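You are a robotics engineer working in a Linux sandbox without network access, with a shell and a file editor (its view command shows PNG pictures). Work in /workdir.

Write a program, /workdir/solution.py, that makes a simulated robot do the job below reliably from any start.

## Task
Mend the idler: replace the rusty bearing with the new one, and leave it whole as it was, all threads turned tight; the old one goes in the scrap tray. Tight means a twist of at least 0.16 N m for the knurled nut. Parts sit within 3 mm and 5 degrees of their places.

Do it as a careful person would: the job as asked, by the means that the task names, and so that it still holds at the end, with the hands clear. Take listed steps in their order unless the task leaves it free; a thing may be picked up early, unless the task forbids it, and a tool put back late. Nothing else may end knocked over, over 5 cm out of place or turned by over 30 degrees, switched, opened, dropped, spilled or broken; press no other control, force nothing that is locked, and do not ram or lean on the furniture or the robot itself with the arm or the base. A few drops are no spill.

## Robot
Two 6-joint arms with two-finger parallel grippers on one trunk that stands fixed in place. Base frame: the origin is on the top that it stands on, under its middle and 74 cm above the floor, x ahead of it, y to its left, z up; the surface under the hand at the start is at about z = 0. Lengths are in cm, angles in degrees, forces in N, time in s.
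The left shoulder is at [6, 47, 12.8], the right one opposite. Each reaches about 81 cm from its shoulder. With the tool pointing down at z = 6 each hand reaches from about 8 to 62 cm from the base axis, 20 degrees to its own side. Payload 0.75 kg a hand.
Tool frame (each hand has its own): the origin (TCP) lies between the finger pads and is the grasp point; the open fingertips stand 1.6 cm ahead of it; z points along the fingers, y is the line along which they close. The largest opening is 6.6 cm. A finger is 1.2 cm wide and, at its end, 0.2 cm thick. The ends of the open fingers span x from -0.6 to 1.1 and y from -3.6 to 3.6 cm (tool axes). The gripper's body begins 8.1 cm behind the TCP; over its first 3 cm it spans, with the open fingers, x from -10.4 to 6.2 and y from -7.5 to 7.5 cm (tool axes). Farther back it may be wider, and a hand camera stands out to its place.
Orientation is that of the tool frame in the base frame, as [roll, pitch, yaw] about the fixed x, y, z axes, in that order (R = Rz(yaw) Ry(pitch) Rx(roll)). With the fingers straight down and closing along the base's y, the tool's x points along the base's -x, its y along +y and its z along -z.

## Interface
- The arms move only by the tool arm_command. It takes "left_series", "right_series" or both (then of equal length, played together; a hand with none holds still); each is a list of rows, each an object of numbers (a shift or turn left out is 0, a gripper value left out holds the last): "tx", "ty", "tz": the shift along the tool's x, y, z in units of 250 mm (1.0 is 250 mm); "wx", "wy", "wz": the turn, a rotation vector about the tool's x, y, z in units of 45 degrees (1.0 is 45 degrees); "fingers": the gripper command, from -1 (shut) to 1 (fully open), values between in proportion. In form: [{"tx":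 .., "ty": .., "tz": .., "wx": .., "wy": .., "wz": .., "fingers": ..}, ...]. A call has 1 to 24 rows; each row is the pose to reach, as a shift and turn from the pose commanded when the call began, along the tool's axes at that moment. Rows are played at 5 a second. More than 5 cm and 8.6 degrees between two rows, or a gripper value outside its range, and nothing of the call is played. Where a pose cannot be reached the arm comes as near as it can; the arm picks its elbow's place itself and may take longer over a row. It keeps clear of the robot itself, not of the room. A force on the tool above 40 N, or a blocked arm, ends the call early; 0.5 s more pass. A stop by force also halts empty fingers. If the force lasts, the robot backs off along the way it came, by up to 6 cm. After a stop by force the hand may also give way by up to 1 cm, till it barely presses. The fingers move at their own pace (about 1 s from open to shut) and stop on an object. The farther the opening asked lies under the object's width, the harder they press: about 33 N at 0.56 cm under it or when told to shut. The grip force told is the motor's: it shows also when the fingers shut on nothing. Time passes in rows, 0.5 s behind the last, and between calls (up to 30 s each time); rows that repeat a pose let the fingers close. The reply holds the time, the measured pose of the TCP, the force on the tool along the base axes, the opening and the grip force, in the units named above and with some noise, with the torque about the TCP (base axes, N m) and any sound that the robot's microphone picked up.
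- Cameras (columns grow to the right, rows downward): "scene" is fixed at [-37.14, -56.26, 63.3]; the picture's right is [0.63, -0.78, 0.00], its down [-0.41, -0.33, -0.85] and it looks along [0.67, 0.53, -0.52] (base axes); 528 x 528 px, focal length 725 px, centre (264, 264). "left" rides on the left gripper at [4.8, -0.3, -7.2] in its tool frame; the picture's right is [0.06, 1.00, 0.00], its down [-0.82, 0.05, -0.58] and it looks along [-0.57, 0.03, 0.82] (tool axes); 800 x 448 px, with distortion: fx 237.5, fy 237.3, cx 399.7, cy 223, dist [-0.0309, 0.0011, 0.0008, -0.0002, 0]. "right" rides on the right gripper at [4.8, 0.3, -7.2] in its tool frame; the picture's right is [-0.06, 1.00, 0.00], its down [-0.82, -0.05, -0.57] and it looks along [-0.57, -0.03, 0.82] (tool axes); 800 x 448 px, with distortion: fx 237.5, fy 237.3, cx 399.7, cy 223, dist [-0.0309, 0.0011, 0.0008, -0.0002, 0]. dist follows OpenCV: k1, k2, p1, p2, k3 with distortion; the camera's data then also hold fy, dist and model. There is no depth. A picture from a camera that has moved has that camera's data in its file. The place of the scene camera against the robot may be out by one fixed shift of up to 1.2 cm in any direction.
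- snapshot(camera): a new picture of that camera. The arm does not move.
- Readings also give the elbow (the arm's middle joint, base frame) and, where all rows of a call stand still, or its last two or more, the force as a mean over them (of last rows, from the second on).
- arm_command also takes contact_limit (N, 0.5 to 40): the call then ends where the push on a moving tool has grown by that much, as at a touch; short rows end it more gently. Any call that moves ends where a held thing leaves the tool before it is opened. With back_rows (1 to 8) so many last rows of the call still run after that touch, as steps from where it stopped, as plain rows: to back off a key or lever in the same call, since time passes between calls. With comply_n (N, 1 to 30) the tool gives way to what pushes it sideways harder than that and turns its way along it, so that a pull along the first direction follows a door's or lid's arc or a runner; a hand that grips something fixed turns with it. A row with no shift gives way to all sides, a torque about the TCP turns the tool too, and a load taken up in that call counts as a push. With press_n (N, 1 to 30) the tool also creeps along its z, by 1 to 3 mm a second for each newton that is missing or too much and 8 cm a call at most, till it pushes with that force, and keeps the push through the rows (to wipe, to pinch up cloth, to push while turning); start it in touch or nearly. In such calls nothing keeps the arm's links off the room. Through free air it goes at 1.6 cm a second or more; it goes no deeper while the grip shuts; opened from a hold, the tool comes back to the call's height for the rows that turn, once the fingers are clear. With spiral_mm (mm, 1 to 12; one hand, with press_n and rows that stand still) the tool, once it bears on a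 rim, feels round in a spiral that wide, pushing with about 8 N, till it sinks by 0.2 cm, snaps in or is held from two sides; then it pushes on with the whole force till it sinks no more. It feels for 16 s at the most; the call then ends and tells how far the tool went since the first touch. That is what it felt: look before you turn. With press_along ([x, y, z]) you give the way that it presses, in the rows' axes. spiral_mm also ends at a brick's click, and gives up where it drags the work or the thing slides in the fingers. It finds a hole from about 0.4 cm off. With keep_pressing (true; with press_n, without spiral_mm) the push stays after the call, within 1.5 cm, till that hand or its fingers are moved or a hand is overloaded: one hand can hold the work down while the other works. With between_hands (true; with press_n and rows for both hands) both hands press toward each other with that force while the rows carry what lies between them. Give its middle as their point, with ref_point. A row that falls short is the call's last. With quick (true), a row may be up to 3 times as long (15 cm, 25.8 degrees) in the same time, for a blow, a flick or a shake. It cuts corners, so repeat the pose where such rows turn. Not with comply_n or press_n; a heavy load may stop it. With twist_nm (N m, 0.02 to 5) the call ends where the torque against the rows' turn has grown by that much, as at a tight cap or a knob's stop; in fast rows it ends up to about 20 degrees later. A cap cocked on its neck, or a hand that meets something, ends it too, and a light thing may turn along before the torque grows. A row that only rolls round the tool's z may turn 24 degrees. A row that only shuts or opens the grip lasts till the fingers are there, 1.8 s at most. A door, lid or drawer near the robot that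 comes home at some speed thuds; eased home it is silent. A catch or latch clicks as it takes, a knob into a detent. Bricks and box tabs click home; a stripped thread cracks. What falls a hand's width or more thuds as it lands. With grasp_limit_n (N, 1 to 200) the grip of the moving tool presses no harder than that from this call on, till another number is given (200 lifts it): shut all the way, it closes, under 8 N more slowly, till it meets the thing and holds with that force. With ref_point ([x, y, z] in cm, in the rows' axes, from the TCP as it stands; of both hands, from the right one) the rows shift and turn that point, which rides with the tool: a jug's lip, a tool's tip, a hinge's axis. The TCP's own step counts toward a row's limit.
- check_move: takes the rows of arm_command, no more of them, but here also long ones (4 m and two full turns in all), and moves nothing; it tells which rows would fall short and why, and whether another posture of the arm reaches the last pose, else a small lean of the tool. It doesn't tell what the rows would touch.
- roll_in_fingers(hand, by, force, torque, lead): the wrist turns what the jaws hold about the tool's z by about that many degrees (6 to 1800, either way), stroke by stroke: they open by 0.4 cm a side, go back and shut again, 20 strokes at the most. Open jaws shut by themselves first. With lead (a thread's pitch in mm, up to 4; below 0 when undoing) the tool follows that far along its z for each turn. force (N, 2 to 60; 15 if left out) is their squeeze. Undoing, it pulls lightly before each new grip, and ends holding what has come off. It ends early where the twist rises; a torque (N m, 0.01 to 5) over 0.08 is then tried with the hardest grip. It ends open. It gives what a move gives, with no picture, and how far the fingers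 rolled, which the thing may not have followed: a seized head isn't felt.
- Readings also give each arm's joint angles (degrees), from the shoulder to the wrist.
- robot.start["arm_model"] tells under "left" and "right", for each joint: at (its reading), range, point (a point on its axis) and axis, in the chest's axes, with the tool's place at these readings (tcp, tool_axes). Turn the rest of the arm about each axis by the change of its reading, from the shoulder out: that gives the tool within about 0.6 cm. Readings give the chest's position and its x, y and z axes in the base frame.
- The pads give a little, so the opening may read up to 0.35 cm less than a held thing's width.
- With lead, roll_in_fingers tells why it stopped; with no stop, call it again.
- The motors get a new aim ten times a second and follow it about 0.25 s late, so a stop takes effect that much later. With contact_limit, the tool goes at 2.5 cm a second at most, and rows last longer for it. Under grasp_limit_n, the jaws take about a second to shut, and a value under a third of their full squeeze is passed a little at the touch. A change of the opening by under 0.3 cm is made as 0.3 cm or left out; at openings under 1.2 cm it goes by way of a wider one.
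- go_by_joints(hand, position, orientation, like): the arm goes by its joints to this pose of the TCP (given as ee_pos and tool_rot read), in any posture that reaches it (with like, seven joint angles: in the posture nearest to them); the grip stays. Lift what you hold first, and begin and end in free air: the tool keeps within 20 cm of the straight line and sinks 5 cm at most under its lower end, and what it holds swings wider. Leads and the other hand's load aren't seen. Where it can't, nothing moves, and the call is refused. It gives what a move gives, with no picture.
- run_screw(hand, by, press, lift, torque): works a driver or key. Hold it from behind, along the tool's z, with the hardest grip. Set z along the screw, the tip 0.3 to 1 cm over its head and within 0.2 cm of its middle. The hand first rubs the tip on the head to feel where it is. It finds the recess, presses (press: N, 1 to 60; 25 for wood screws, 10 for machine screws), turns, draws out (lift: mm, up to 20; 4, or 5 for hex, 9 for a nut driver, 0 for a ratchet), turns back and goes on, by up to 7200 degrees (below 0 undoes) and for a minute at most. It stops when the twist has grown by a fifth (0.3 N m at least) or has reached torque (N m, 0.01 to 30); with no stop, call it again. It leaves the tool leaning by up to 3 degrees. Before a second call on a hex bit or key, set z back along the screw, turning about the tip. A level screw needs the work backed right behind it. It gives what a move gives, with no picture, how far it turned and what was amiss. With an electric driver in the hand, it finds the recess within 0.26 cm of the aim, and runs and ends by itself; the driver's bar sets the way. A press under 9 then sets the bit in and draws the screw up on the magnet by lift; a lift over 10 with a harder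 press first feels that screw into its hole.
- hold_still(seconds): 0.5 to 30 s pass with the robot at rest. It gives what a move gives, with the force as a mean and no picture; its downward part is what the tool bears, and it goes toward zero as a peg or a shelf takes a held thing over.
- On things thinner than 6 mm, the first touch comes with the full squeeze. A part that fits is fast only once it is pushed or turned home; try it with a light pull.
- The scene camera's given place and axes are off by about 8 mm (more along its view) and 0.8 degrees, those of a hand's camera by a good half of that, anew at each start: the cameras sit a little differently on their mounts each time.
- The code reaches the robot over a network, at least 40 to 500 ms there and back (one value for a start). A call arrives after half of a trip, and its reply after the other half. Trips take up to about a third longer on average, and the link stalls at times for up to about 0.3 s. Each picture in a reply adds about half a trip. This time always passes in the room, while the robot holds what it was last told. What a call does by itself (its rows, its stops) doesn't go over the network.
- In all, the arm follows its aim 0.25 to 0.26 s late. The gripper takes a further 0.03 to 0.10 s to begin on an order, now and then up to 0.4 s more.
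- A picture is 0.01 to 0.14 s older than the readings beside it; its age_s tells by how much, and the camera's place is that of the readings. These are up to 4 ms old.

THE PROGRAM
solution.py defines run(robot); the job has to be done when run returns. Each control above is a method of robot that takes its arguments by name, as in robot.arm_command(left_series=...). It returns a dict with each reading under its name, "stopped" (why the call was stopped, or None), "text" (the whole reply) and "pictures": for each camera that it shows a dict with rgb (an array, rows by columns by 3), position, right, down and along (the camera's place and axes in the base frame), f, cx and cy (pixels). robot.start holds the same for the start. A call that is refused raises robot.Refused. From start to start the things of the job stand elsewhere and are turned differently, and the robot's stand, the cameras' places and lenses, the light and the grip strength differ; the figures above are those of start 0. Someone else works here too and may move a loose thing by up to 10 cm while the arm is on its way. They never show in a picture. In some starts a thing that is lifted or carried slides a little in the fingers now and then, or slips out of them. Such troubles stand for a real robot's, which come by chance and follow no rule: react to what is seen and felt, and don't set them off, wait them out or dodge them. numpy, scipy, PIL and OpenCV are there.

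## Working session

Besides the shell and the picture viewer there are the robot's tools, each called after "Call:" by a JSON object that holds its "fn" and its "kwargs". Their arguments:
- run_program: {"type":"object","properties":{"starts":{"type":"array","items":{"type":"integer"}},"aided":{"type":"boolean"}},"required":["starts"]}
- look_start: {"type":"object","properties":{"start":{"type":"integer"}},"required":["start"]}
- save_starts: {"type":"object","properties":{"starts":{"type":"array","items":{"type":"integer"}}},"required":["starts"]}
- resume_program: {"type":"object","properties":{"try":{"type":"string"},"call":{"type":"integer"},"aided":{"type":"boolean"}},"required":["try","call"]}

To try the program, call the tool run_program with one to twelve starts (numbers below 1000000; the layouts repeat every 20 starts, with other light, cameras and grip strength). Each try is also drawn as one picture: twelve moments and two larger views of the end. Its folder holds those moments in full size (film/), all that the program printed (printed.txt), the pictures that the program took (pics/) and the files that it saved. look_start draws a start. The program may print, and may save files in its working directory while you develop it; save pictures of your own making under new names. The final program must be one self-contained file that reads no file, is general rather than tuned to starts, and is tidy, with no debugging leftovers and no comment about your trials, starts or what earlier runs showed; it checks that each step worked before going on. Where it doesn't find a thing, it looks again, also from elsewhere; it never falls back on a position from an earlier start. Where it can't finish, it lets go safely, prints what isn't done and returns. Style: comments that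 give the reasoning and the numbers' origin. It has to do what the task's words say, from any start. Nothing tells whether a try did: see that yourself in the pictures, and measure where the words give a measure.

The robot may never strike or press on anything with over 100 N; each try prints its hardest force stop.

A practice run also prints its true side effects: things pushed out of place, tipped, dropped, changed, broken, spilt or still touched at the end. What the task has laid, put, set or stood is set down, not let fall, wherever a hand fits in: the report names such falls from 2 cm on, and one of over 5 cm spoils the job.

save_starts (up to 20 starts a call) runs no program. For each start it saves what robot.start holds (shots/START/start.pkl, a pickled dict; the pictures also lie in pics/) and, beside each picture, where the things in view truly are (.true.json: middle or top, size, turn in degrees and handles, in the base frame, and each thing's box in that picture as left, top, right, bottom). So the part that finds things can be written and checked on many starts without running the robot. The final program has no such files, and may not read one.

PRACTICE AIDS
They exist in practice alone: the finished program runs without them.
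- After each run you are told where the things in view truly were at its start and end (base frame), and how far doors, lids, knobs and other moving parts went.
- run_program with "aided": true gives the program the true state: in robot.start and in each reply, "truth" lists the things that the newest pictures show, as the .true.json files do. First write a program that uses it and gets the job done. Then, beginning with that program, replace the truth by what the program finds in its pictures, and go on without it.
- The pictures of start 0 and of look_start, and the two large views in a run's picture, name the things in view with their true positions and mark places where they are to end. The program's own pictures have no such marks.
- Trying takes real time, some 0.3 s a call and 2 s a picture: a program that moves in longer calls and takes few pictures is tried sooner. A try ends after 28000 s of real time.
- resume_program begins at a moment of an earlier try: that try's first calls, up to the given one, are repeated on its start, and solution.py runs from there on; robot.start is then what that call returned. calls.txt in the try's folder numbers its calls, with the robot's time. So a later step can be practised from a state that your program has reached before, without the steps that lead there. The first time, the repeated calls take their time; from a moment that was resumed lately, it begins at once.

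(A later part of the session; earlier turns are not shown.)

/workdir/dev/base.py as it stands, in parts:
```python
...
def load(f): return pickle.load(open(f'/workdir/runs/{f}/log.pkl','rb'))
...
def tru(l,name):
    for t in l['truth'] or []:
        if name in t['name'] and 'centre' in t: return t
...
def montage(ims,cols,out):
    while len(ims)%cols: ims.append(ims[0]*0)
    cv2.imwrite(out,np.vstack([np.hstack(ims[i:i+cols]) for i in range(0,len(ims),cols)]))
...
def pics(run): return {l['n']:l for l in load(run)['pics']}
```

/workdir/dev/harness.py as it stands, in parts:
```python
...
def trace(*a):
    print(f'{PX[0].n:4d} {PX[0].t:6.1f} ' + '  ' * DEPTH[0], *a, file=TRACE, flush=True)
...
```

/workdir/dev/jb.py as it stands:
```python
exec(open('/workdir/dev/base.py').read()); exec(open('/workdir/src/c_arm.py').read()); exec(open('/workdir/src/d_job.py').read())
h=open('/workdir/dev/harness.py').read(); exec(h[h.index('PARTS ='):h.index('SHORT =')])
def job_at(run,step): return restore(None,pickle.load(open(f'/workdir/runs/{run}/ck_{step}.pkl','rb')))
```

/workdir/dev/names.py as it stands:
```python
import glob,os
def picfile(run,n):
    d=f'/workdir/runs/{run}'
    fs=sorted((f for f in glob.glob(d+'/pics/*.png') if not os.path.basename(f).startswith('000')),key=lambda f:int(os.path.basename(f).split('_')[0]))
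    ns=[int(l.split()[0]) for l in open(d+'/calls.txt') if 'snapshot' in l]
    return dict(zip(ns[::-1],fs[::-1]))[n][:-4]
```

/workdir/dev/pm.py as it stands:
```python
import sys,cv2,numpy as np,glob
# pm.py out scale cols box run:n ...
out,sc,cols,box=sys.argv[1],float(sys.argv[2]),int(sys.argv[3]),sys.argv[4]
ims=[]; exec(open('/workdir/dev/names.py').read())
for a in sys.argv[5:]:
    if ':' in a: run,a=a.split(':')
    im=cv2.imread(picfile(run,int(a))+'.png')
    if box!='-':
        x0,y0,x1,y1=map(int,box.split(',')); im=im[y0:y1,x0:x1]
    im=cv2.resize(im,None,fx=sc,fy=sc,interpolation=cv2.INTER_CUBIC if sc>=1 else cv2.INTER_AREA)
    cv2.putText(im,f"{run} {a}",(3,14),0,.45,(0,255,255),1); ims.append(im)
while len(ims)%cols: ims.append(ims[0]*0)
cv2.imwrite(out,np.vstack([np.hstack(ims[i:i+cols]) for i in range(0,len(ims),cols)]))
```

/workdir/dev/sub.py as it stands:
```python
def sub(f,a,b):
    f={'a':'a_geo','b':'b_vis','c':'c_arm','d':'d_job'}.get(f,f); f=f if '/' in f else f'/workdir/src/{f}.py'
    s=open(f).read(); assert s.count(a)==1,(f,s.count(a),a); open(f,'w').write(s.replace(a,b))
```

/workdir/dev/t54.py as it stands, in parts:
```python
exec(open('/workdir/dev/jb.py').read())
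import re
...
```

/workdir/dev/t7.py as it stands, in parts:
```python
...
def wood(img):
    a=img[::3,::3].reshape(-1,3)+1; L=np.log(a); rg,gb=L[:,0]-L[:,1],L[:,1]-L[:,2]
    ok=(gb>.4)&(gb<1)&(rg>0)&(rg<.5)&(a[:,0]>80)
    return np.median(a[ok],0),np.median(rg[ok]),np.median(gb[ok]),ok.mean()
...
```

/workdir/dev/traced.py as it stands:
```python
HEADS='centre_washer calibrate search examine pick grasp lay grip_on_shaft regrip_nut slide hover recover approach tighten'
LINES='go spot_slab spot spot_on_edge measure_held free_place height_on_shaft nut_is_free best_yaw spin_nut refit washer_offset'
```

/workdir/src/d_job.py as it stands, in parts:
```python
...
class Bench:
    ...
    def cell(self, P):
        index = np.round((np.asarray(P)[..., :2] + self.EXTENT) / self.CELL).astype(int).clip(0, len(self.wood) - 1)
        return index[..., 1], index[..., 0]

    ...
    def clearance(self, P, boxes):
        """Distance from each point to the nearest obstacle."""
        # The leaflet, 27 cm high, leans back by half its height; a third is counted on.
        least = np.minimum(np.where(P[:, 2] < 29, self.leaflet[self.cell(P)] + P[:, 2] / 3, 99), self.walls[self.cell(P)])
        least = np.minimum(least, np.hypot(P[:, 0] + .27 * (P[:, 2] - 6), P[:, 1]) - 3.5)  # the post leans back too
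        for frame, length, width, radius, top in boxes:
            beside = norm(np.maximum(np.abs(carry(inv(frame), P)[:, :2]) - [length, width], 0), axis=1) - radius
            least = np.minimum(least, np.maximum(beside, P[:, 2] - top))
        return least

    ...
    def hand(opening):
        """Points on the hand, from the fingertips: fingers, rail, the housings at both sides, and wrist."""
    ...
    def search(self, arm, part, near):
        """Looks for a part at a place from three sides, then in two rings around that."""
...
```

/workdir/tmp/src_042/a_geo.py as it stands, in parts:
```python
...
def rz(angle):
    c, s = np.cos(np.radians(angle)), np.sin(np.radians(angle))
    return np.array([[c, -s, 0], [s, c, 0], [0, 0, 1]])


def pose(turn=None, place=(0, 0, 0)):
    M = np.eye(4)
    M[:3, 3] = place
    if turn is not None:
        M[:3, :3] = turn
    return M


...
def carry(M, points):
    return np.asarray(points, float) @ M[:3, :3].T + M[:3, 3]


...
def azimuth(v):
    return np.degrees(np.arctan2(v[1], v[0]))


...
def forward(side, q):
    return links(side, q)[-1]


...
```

View /workdir/tmp/a.png

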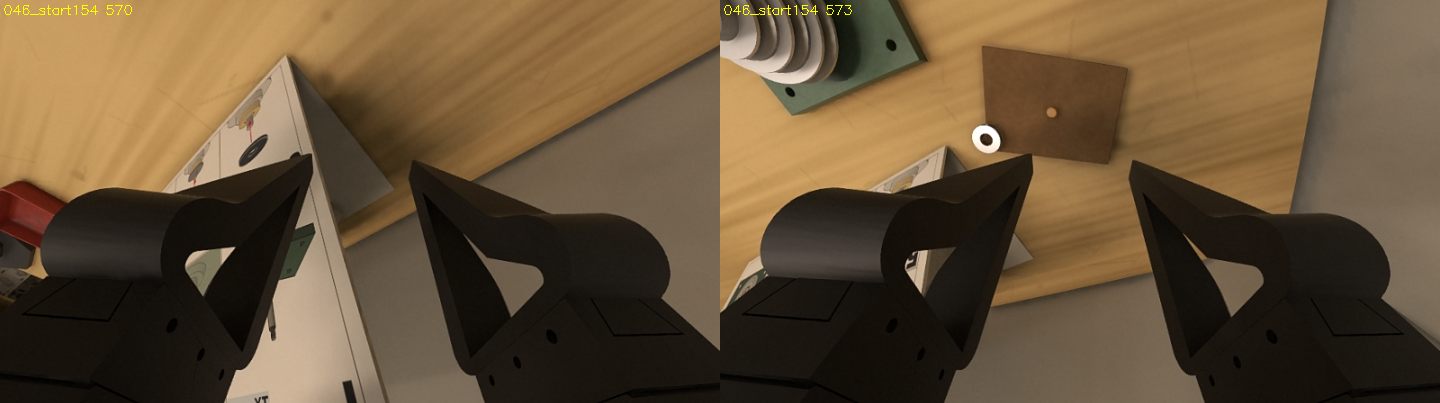

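```bash
cd /workdir && cat > dev/t56.py <<'E'
exec(open('/workdir/dev/base.py').read())
for d in sorted(sum([glob.glob(f'/workdir/runs/{b}*') for b in sys.argv[1:]],[])):
    r=d.split('/')[-1]
    try: L=load(r)['pics']
    except: continue
    last={}
    for l in L:
        for name in 'leaflet','scrap tray','spares board':
            t=tru(l,name)
            if t:
                v=np.r_[t['centre'],t['yaw']]
                if name in last and (norm(v[:3]-last[name][1][:3])>.25): print(r,name,last[name][0],l['n'],last[name][1],v,l['side'],l['tool'][:3,3],l['fn'])
                last[name]=l['n'],v
E
python3 dev/t56.py 03 04; ls runs/046_start154/film
```

```text
030_start114 leaflet 87 97 [ 37.4  -5.7  13.3 -93. ] [ 39.   -7.2  13.3 -97. ] left [32.79 23.37  3.07] measure_held/g
031_start114 leaflet 87 97 [ 37.4  -5.7  13.3 -93. ] [ 38.7  -7.1  13.3 -96. ] left [32.84 23.52  3.21] measure_held/g
031_start114 leaflet 97 111 [ 38.7  -7.1  13.3 -96. ] [ 38.7  -7.4  13.3 -96. ] left [32.87 23.12  4.18] lay/g
036_start126 leaflet 278 280 [ 49.3  -1.4  13.3 -89. ] [ 50.4  -1.8  13.3 -91. ] left [52.69 27.01 15.28] view/search
036_start126 leaflet 280 282 [ 50.4  -1.8  13.3 -91. ] [ 50.4  -1.5  13.3 -90. ] left [35.25 54.91 15.29] view/search
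038_start134 leaflet 117 129 [ 37.4  -5.7  13.3 -93. ] [ 38.7  -7.   13.3 -96. ] left [33.88 23.34  3.01] measure_held/g
041_start142 scrap tray 218 231 [ 23.8 -25.4   1.3 -63. ] [ 24.1 -25.8   1.3 -63. ] right [ 24.33 -25.66   3.94] lay/g
042_start154 leaflet 91 103 [ 37.4  -5.7  13.3 -93. ] [ 38.7  -6.7  13.3 -96. ] left [30.01 21.35  3.18] measure_held/g
042_start154 leaflet 103 115 [ 38.7  -6.7  13.3 -96. ] [ 39.3  -7.2  13.3 -97. ] left [29.79 20.96  3.9 ] lay/g
045_start174 leaflet 273 283 [ 37.4  -5.7  13.3 -93. ] [ 37.8  -6.4  13.3 -94. ] left [31.73 22.39  3.06] measure_held/g
046_start154 leaflet 570 573 [ 37.5  -5.7  13.3 -93. ] [ 37.8   2.6  13.3 -84. ] left [27.67 37.88 15.14] view/search
00_0s.png
01_43s.png
02_75s.png
03_119s.png
04_174s.png
05_219s.png
06_307s.png
07_381s.png
08_521s.png
09_715s.png
10_793s.png
11_886s.png
```

View /workdir/runs/046_start154/film.png

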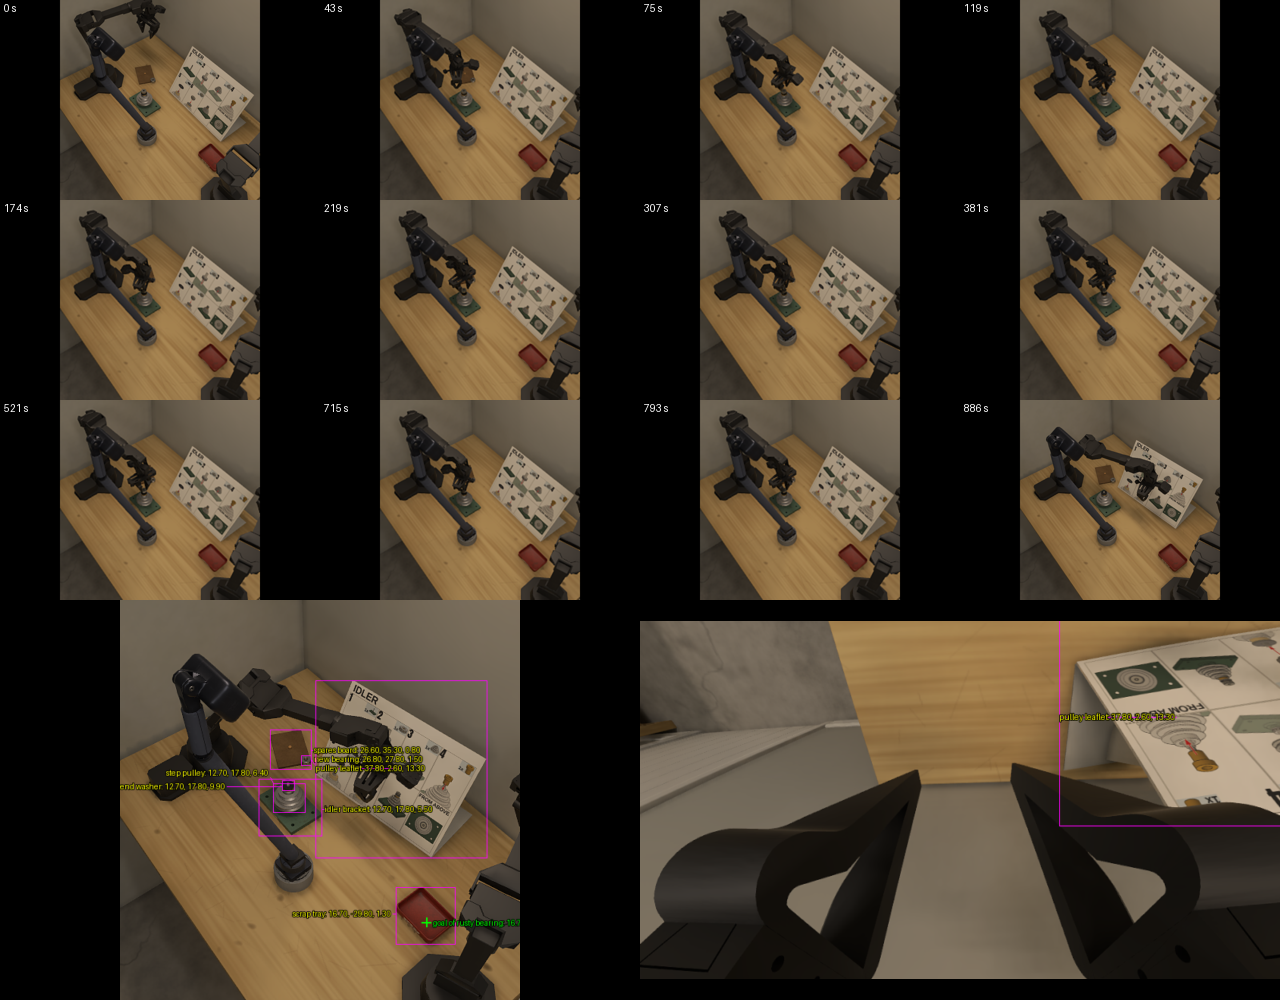

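```bash
cd /workdir && cat > dev/t57.py <<'E'
exec(open('/workdir/dev/jb.py').read())
ims=[]
for r in sys.argv[1:]:
    J=job_at(r,'nutoff'); L=load(r)['pics']
    t=[tru(l,'leaflet') for l in L if tru(l,'leaflet')][0]
    if not ims: print(t)
    im=np.zeros(J.wood.shape+(3,),np.uint8)
    im[J.wood]=(60,140,200); im[J.leaflet<0]=(255,255,255); im[J.paper&(J.leaflet>=0)&~J.wood]=(150,150,150)
    im=cv2.resize(im,None,fx=2,fy=2,interpolation=0)
    a,b=np.array(t['size'][:2])/2
    C=carry(pose(rz(t['yaw']),t['centre']),[[a,b,0],[-a,b,0],[-a,-b,0],[a,-b,0]])
    cv2.polylines(im,[np.int32((C[:,:2]+70)*4)],True,(0,0,255),1)
    im=im[::-1,200:].copy(); cv2.putText(im,r,(3,14),0,.5,(0,255,255),1); ims.append(im)
montage(ims,4,'/workdir/tmp/a.png')
E
python3 dev/t57.py 042_start154 045_start174 038_start134 036_start126; python3 - <<'E'
exec(open('/workdir/dev/jb.py').read())
for r,n in ('042_start154',103),('045_start174',283),('038_start134',129):
    J=job_at(r,'nutoff'); l=pics(r)[n]; P=carry(l['tool'],J.hand(2.5)); c=J.clearance(P,[]); k=c.argmin()
    print(r,l['tool'][:3,3],azimuth(l['tool'][:2,0]),c[k],P[k],J.hand(2.5)[k])
E
python3 dev/pm.py tmp/b.png 0.9 2 - 042_start154:103 045_start174:283
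```

```text
{'name': 'pulley leaflet', 'centre': [37.4, -5.7, 13.3], 'size': [42.0, 19.3, 26.5], 'yaw': -93.0, 'tilt': 0, 'foot_top_z': [0.0, 26.5]}
042_start154 [30.01 21.35  3.18] 147.7665493432743 2.766375601017523 [37.86 13.58 12.8 ] [-10.8  -2.4  -9.6]
045_start174 [31.73 22.39  3.06] 151.14325753269165 3.2091188738059984 [30.78 14.33 12.63] [-3.  -7.5 -9.6]
038_start134 [33.88 23.34  3.01] 139.46335712181747 3.712249290984947 [40.52 14.53 12.64] [-10.8  -2.4  -9.6]Traceback (most recent call last):
  File "/workdir/dev/t57.py", line 4, in <module>
    J=job_at(r,'nutoff'); L=load(r)['pics']
  File "<string>", line 3, in job_at
FileNotFoundError: [Errno 2] No such file or directory: '/workdir/runs/036_start126/ck_nutoff.pkl'
```

View /workdir/tmp/a.png

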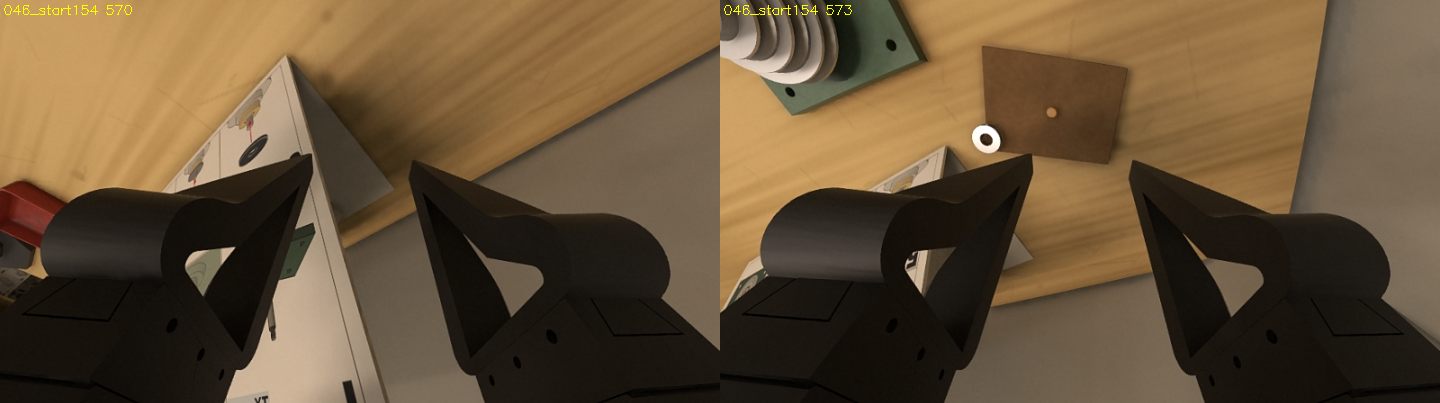

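```bash
cd /workdir && python3 - <<'E'
exec(open('/workdir/dev/sub.py').read())
sub('d','''        # The leaflet, 27 cm high, leans back by half its height; a third is counted on.
        least = np.minimum(np.where(P[:, 2] < 29, self.leaflet[self.cell(P)] + P[:, 2] / 3, 99), self.walls[self.cell(P)])
''','''        # The leaflet, 27 cm high, faces the robot and leans back by half its height; a third is counted on.
        from_leaflet = np.where(P[:, 2] < 29, self.leaflet[self.cell(P - P[:, 2:] * [1 / 3, 0, 0])], 99)
        least = np.minimum(from_leaflet, self.walls[self.cell(P)])
''')
E
python3 dev/t57.py 042_start154 045_start174 043_start166 043_start160 043_start161 043_start163 043_start164 043_start167; python3 - <<'E'
exec(open('/workdir/dev/jb.py').read())
import re
for d in sorted(glob.glob('/workdir/runs/0[34]*')):
    r=d.split('/')[-1]
    try: C={c['n']:c for c in load(r)['calls']}
    except: continue
    for l in open(d+'/trace.txt'):
        if 'STOPPED' in l and 'passed its' in l:
            n=int(l.split()[0]); c=C[n]; print(r,n,c['side'],c['q'],forward(c['side'],c['q'])[:3,3],re.search(r'at \d+ N',l)[0])
print()
big=[]
for d in sorted(glob.glob('/workdir/runs/04*')):
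    r=d.split('/')[-1]
    try: C=load(r)['calls']
    except: continue
    big+=[(round(norm(c['F'])),r,c['n'],c['side'],c['q'].round(),(c['qc']-c['q'])[:3],c['F']) for c in C if norm(c['F'])>27 and c['q'][2]>60]
for b in sorted(big,key=lambda b:-b[0])[:25]: print(*b)
E
```

```text
{'name': 'pulley leaflet', 'centre': [37.4, -5.7, 13.3], 'size': [42.0, 19.3, 26.5], 'yaw': -93.0, 'tilt': 0, 'foot_top_z': [0.0, 26.5]}
030_start105 50 left [-49.62  47.78  35.35   1.59 100.34 -51.86] [41.91  5.61 12.2 ] at 40 N
030_start105 64 left [-51.57  47.22  37.28   0.32 102.29 163.01] [39.38  5.11 11.84] at 40 N
030_start114 322 left [-23.06   9.43  92.85  -1.93  74.97   1.84] [43.53 30.32 15.09] at 48 N
030_start114 331 left [-22.75   9.43  91.05  -1.97  77.11   3.19] [43.67 30.48 16.01] at 40 N
030_start114 340 left [-23.01   9.3   92.27  -1.91  74.71   2.69] [43.87 30.22 15.5 ] at 44 N
030_start114 349 left [-23.11   9.11  93.57  -2.06  71.51   3.13] [44.29 29.92 15.03] at 45 N
030_start114 358 left [-22.93   9.63  90.94  -2.01  77.61   2.51] [43.51 30.39 15.92] at 40 N
030_start118 29 left [-13.    18.33  77.15  -2.11  84.83   0.39] [49.53 36.2  16.57] at 51 N
031_start125 115 left [ -50.41   48.84   32.26    2.9   103.66 -165.57] [41.48  5.64 12.82] at 40 N
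036_start126 333 left [-115.71   20.5   114.03   26.17   75.28   28.46] [ 1.13 17.24  1.85] at 40 N
036_start126 343 left [-115.64   20.49  114.03   26.1    75.33   28.39] [ 1.16 17.26  1.86] at 44 N
037_start126 252 left [-15.57  27.99  39.1    2.82 115.02   2.72] [50.77 35.45 28.23] at 40 N
041_start185 97 left [ -50.09   46.44   36.7     1.91   99.89 -165.88] [41.51  5.56 12.8 ] at 40 N
042_start205 101 left [ -49.9    48.02   33.17    1.47  102.67 -166.31] [41.54  5.57 13.1 ] at 40 N
045_start205 102 left [ -50.16   48.4    32.94    2.18  102.96 -165.31] [41.51  5.59 12.87] at 40 N
045_start205 108 left [ -50.2    49.42   31.      2.22  104.39 -165.3 ] [41.5   5.56 12.89] at 40 N
046_start154 572 left [-23.11 -15.9  118.85  -1.62  81.98   1.31] [28.8  36.66 16.66] at 42 N

34 041_start138 505 right [ 69.  30.  67.  -4.  84. 166.] [ 0.   -1.92 -1.3 ] [-10.3, -24.9, -20.2]
34 046_start154 571 left [-23. -16. 119.  -1.  81.   2.] [-0.23  1.54  1.38] [3.9, 1.8, 33.9]
33 041_start138 504 right [ 69.  30.  67.  -4.  84. 166.] [-0.13 -2.06 -1.09] [-9.0, -24.5, -19.4]
33 041_start138 506 right [ 69.  30.  67.  -4.  84. 166.] [ 0.   -1.92 -1.3 ] [-9.34, -24.45, -19.95]
33 041_start138 507 right [ 69.  30.  67.  -4.  84. 166.] [ 0.   -1.92 -1.28] [-9.7, -24.23, -20.12]
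33 042_start158 441 right [ 69.  30.  67.  -4.  84. 166.] [-0.08 -2.   -1.17] [-9.3, -24.4, -19.9]
33 042_start158 444 right [ 69.  30.  67.  -4.  84. 166.] [ 0.   -1.92 -1.3 ] [-9.5, -24.8, -19.19]
32 042_start158 442 right [ 69.  30.  67.  -4.  84. 166.] [ 0.   -1.92 -1.3 ] [-9.8, -24.5, -17.8]
32 042_start158 443 right [ 69.  30.  67.  -4.  84. 166.] [ 0.   -1.92 -1.3 ] [-9.46, -24.49, -19.15]
32 042_start158 445 right [ 69.  30.  67.  -4.  84. 166.] [ 0.   -1.93 -1.29] [-9.1, -24.29, -19.06]
32 042_start158 446 right [ 69.  30.  67.  -4.  84. 166.] [ 0.   -1.92 -1.3 ] [-9.2, -23.9, -19.0]
31 041_start133 88 left [ -80.   23.   77.    0.   79. -166.] [-0.02 -2.   -1.01] [-4.3, 23.1, -19.8]
31 041_start133 89 left [ -80.   23.   77.    0.   79. -166.] [ 0.   -1.83 -1.3 ] [-4.0, 22.9, -20.4]
31 041_start138 99 right [  69.   31.   66.   -3.   86. -166.] [-0.03 -2.03 -1.13] [-9.7, -23.7, -17.5]
31 041_start138 100 right [  69.   31.   66.   -3.   86. -166.] [ 0.   -1.94 -1.29] [-8.8, -23.2, -18.0]
31 041_start138 102 right [  69.   31.   66.   -3.   86. -166.] [ 0.   -1.94 -1.29] [-9.16, -22.92, -18.23]
30 041_start133 90 left [ -80.   23.   77.    0.   79. -166.] [ 0.   -1.83 -1.3 ] [-3.45, 22.85, -19.87]
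30 041_start133 91 left [ -80.   23.   77.    0.   79. -166.] [ 0.   -1.83 -1.3 ] [-3.61, 22.85, -19.79]
30 041_start133 92 left [ -80.   23.   77.    0.   79. -166.] [ 0.   -1.83 -1.3 ] [-3.66, 22.86, -19.77]
30 041_start133 93 left [ -80.   23.   77.    0.   79. -166.] [ 0.   -1.83 -1.3 ] [-3.66, 22.55, -19.6]
30 041_start133 445 left [-80.  24.  76.   0.  80. 166.] [-0.01 -1.9  -1.19] [-4.6, 22.5, -19.5]
30 041_start133 446 left [-80.  24.  76.   0.  80. 166.] [ 0.   -1.83 -1.3 ] [-5.0, 22.4, -19.6]
30 041_start133 447 left [-80.  24.  76.   0.  80. 166.] [ 0.   -1.83 -1.3 ] [-4.32, 22.87, -19.17]
30 041_start133 448 left [-80.  24.  76.   0.  80. 166.] [ 0.   -1.83 -1.3 ] [-3.98, 22.54, -19.11]
30 041_start133 449 left [-80.  24.  76.   0.  80. 166.] [ 0.   -1.83 -1.3 ] [-4.27, 22.4, -18.79]
```

View /workdir/tmp/a.png

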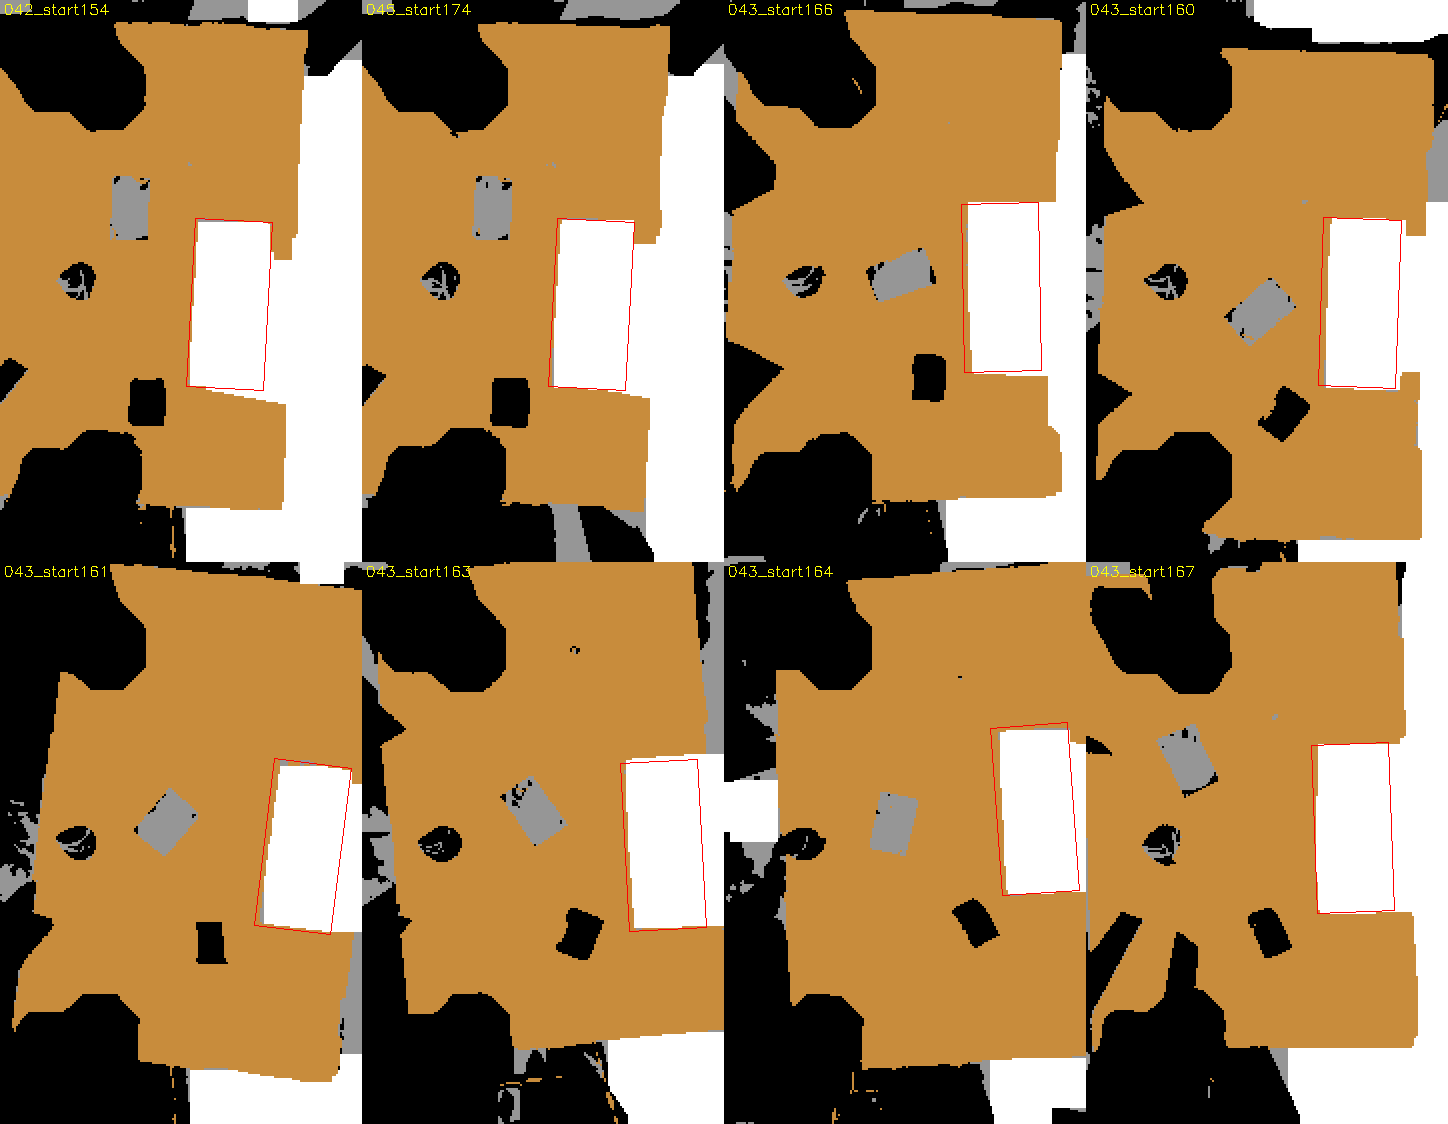

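```bash
cd /workdir && ls && wc -l src/*.py && ls runs 2>/dev/null | tail -5; cat dev/build.py
```

```text
dev
pics
runs
shots
solution.py
src
start0
tmp
  140 src/a_geo.py
  351 src/b_vis.py
  312 src/c_arm.py
  937 src/d_job.py
 1740 total
046_start174
047_start154
047_start168
047_start171
047_start174
import sys,pickle,os
# build.py [final] | [resume=TRY:STEP] [until=STEP] [verbose]
opt=dict((a.split('=')+[''])[:2] for a in sys.argv[1:])
s=''.join(open(f'/workdir/src/{f}.py').read() for f in ('a_geo','b_vis','c_arm','d_job'))
if 'final' not in opt:
    res=None
    if 'resume' in opt:
        t,st=opt['resume'].split(':'); res=('/workdir/runs/'+t,st)
        print('call',pickle.load(open(f'{res[0]}/ck_{st}.pkl','rb'))['n'])
    s+=f"\nRESUME={res!r}; UNTIL={opt.get('until','')!r}; VERBOSE={'verbose' in opt}\n"
    s+=open('/workdir/dev/traced.py').read()+open('/workdir/dev/harness.py').read()
    if 'extra' in opt: s+=open('/workdir/dev/'+opt['extra']).read()
open('/workdir/solution.py','w').write(s); compile(s,'solution.py','exec')
```

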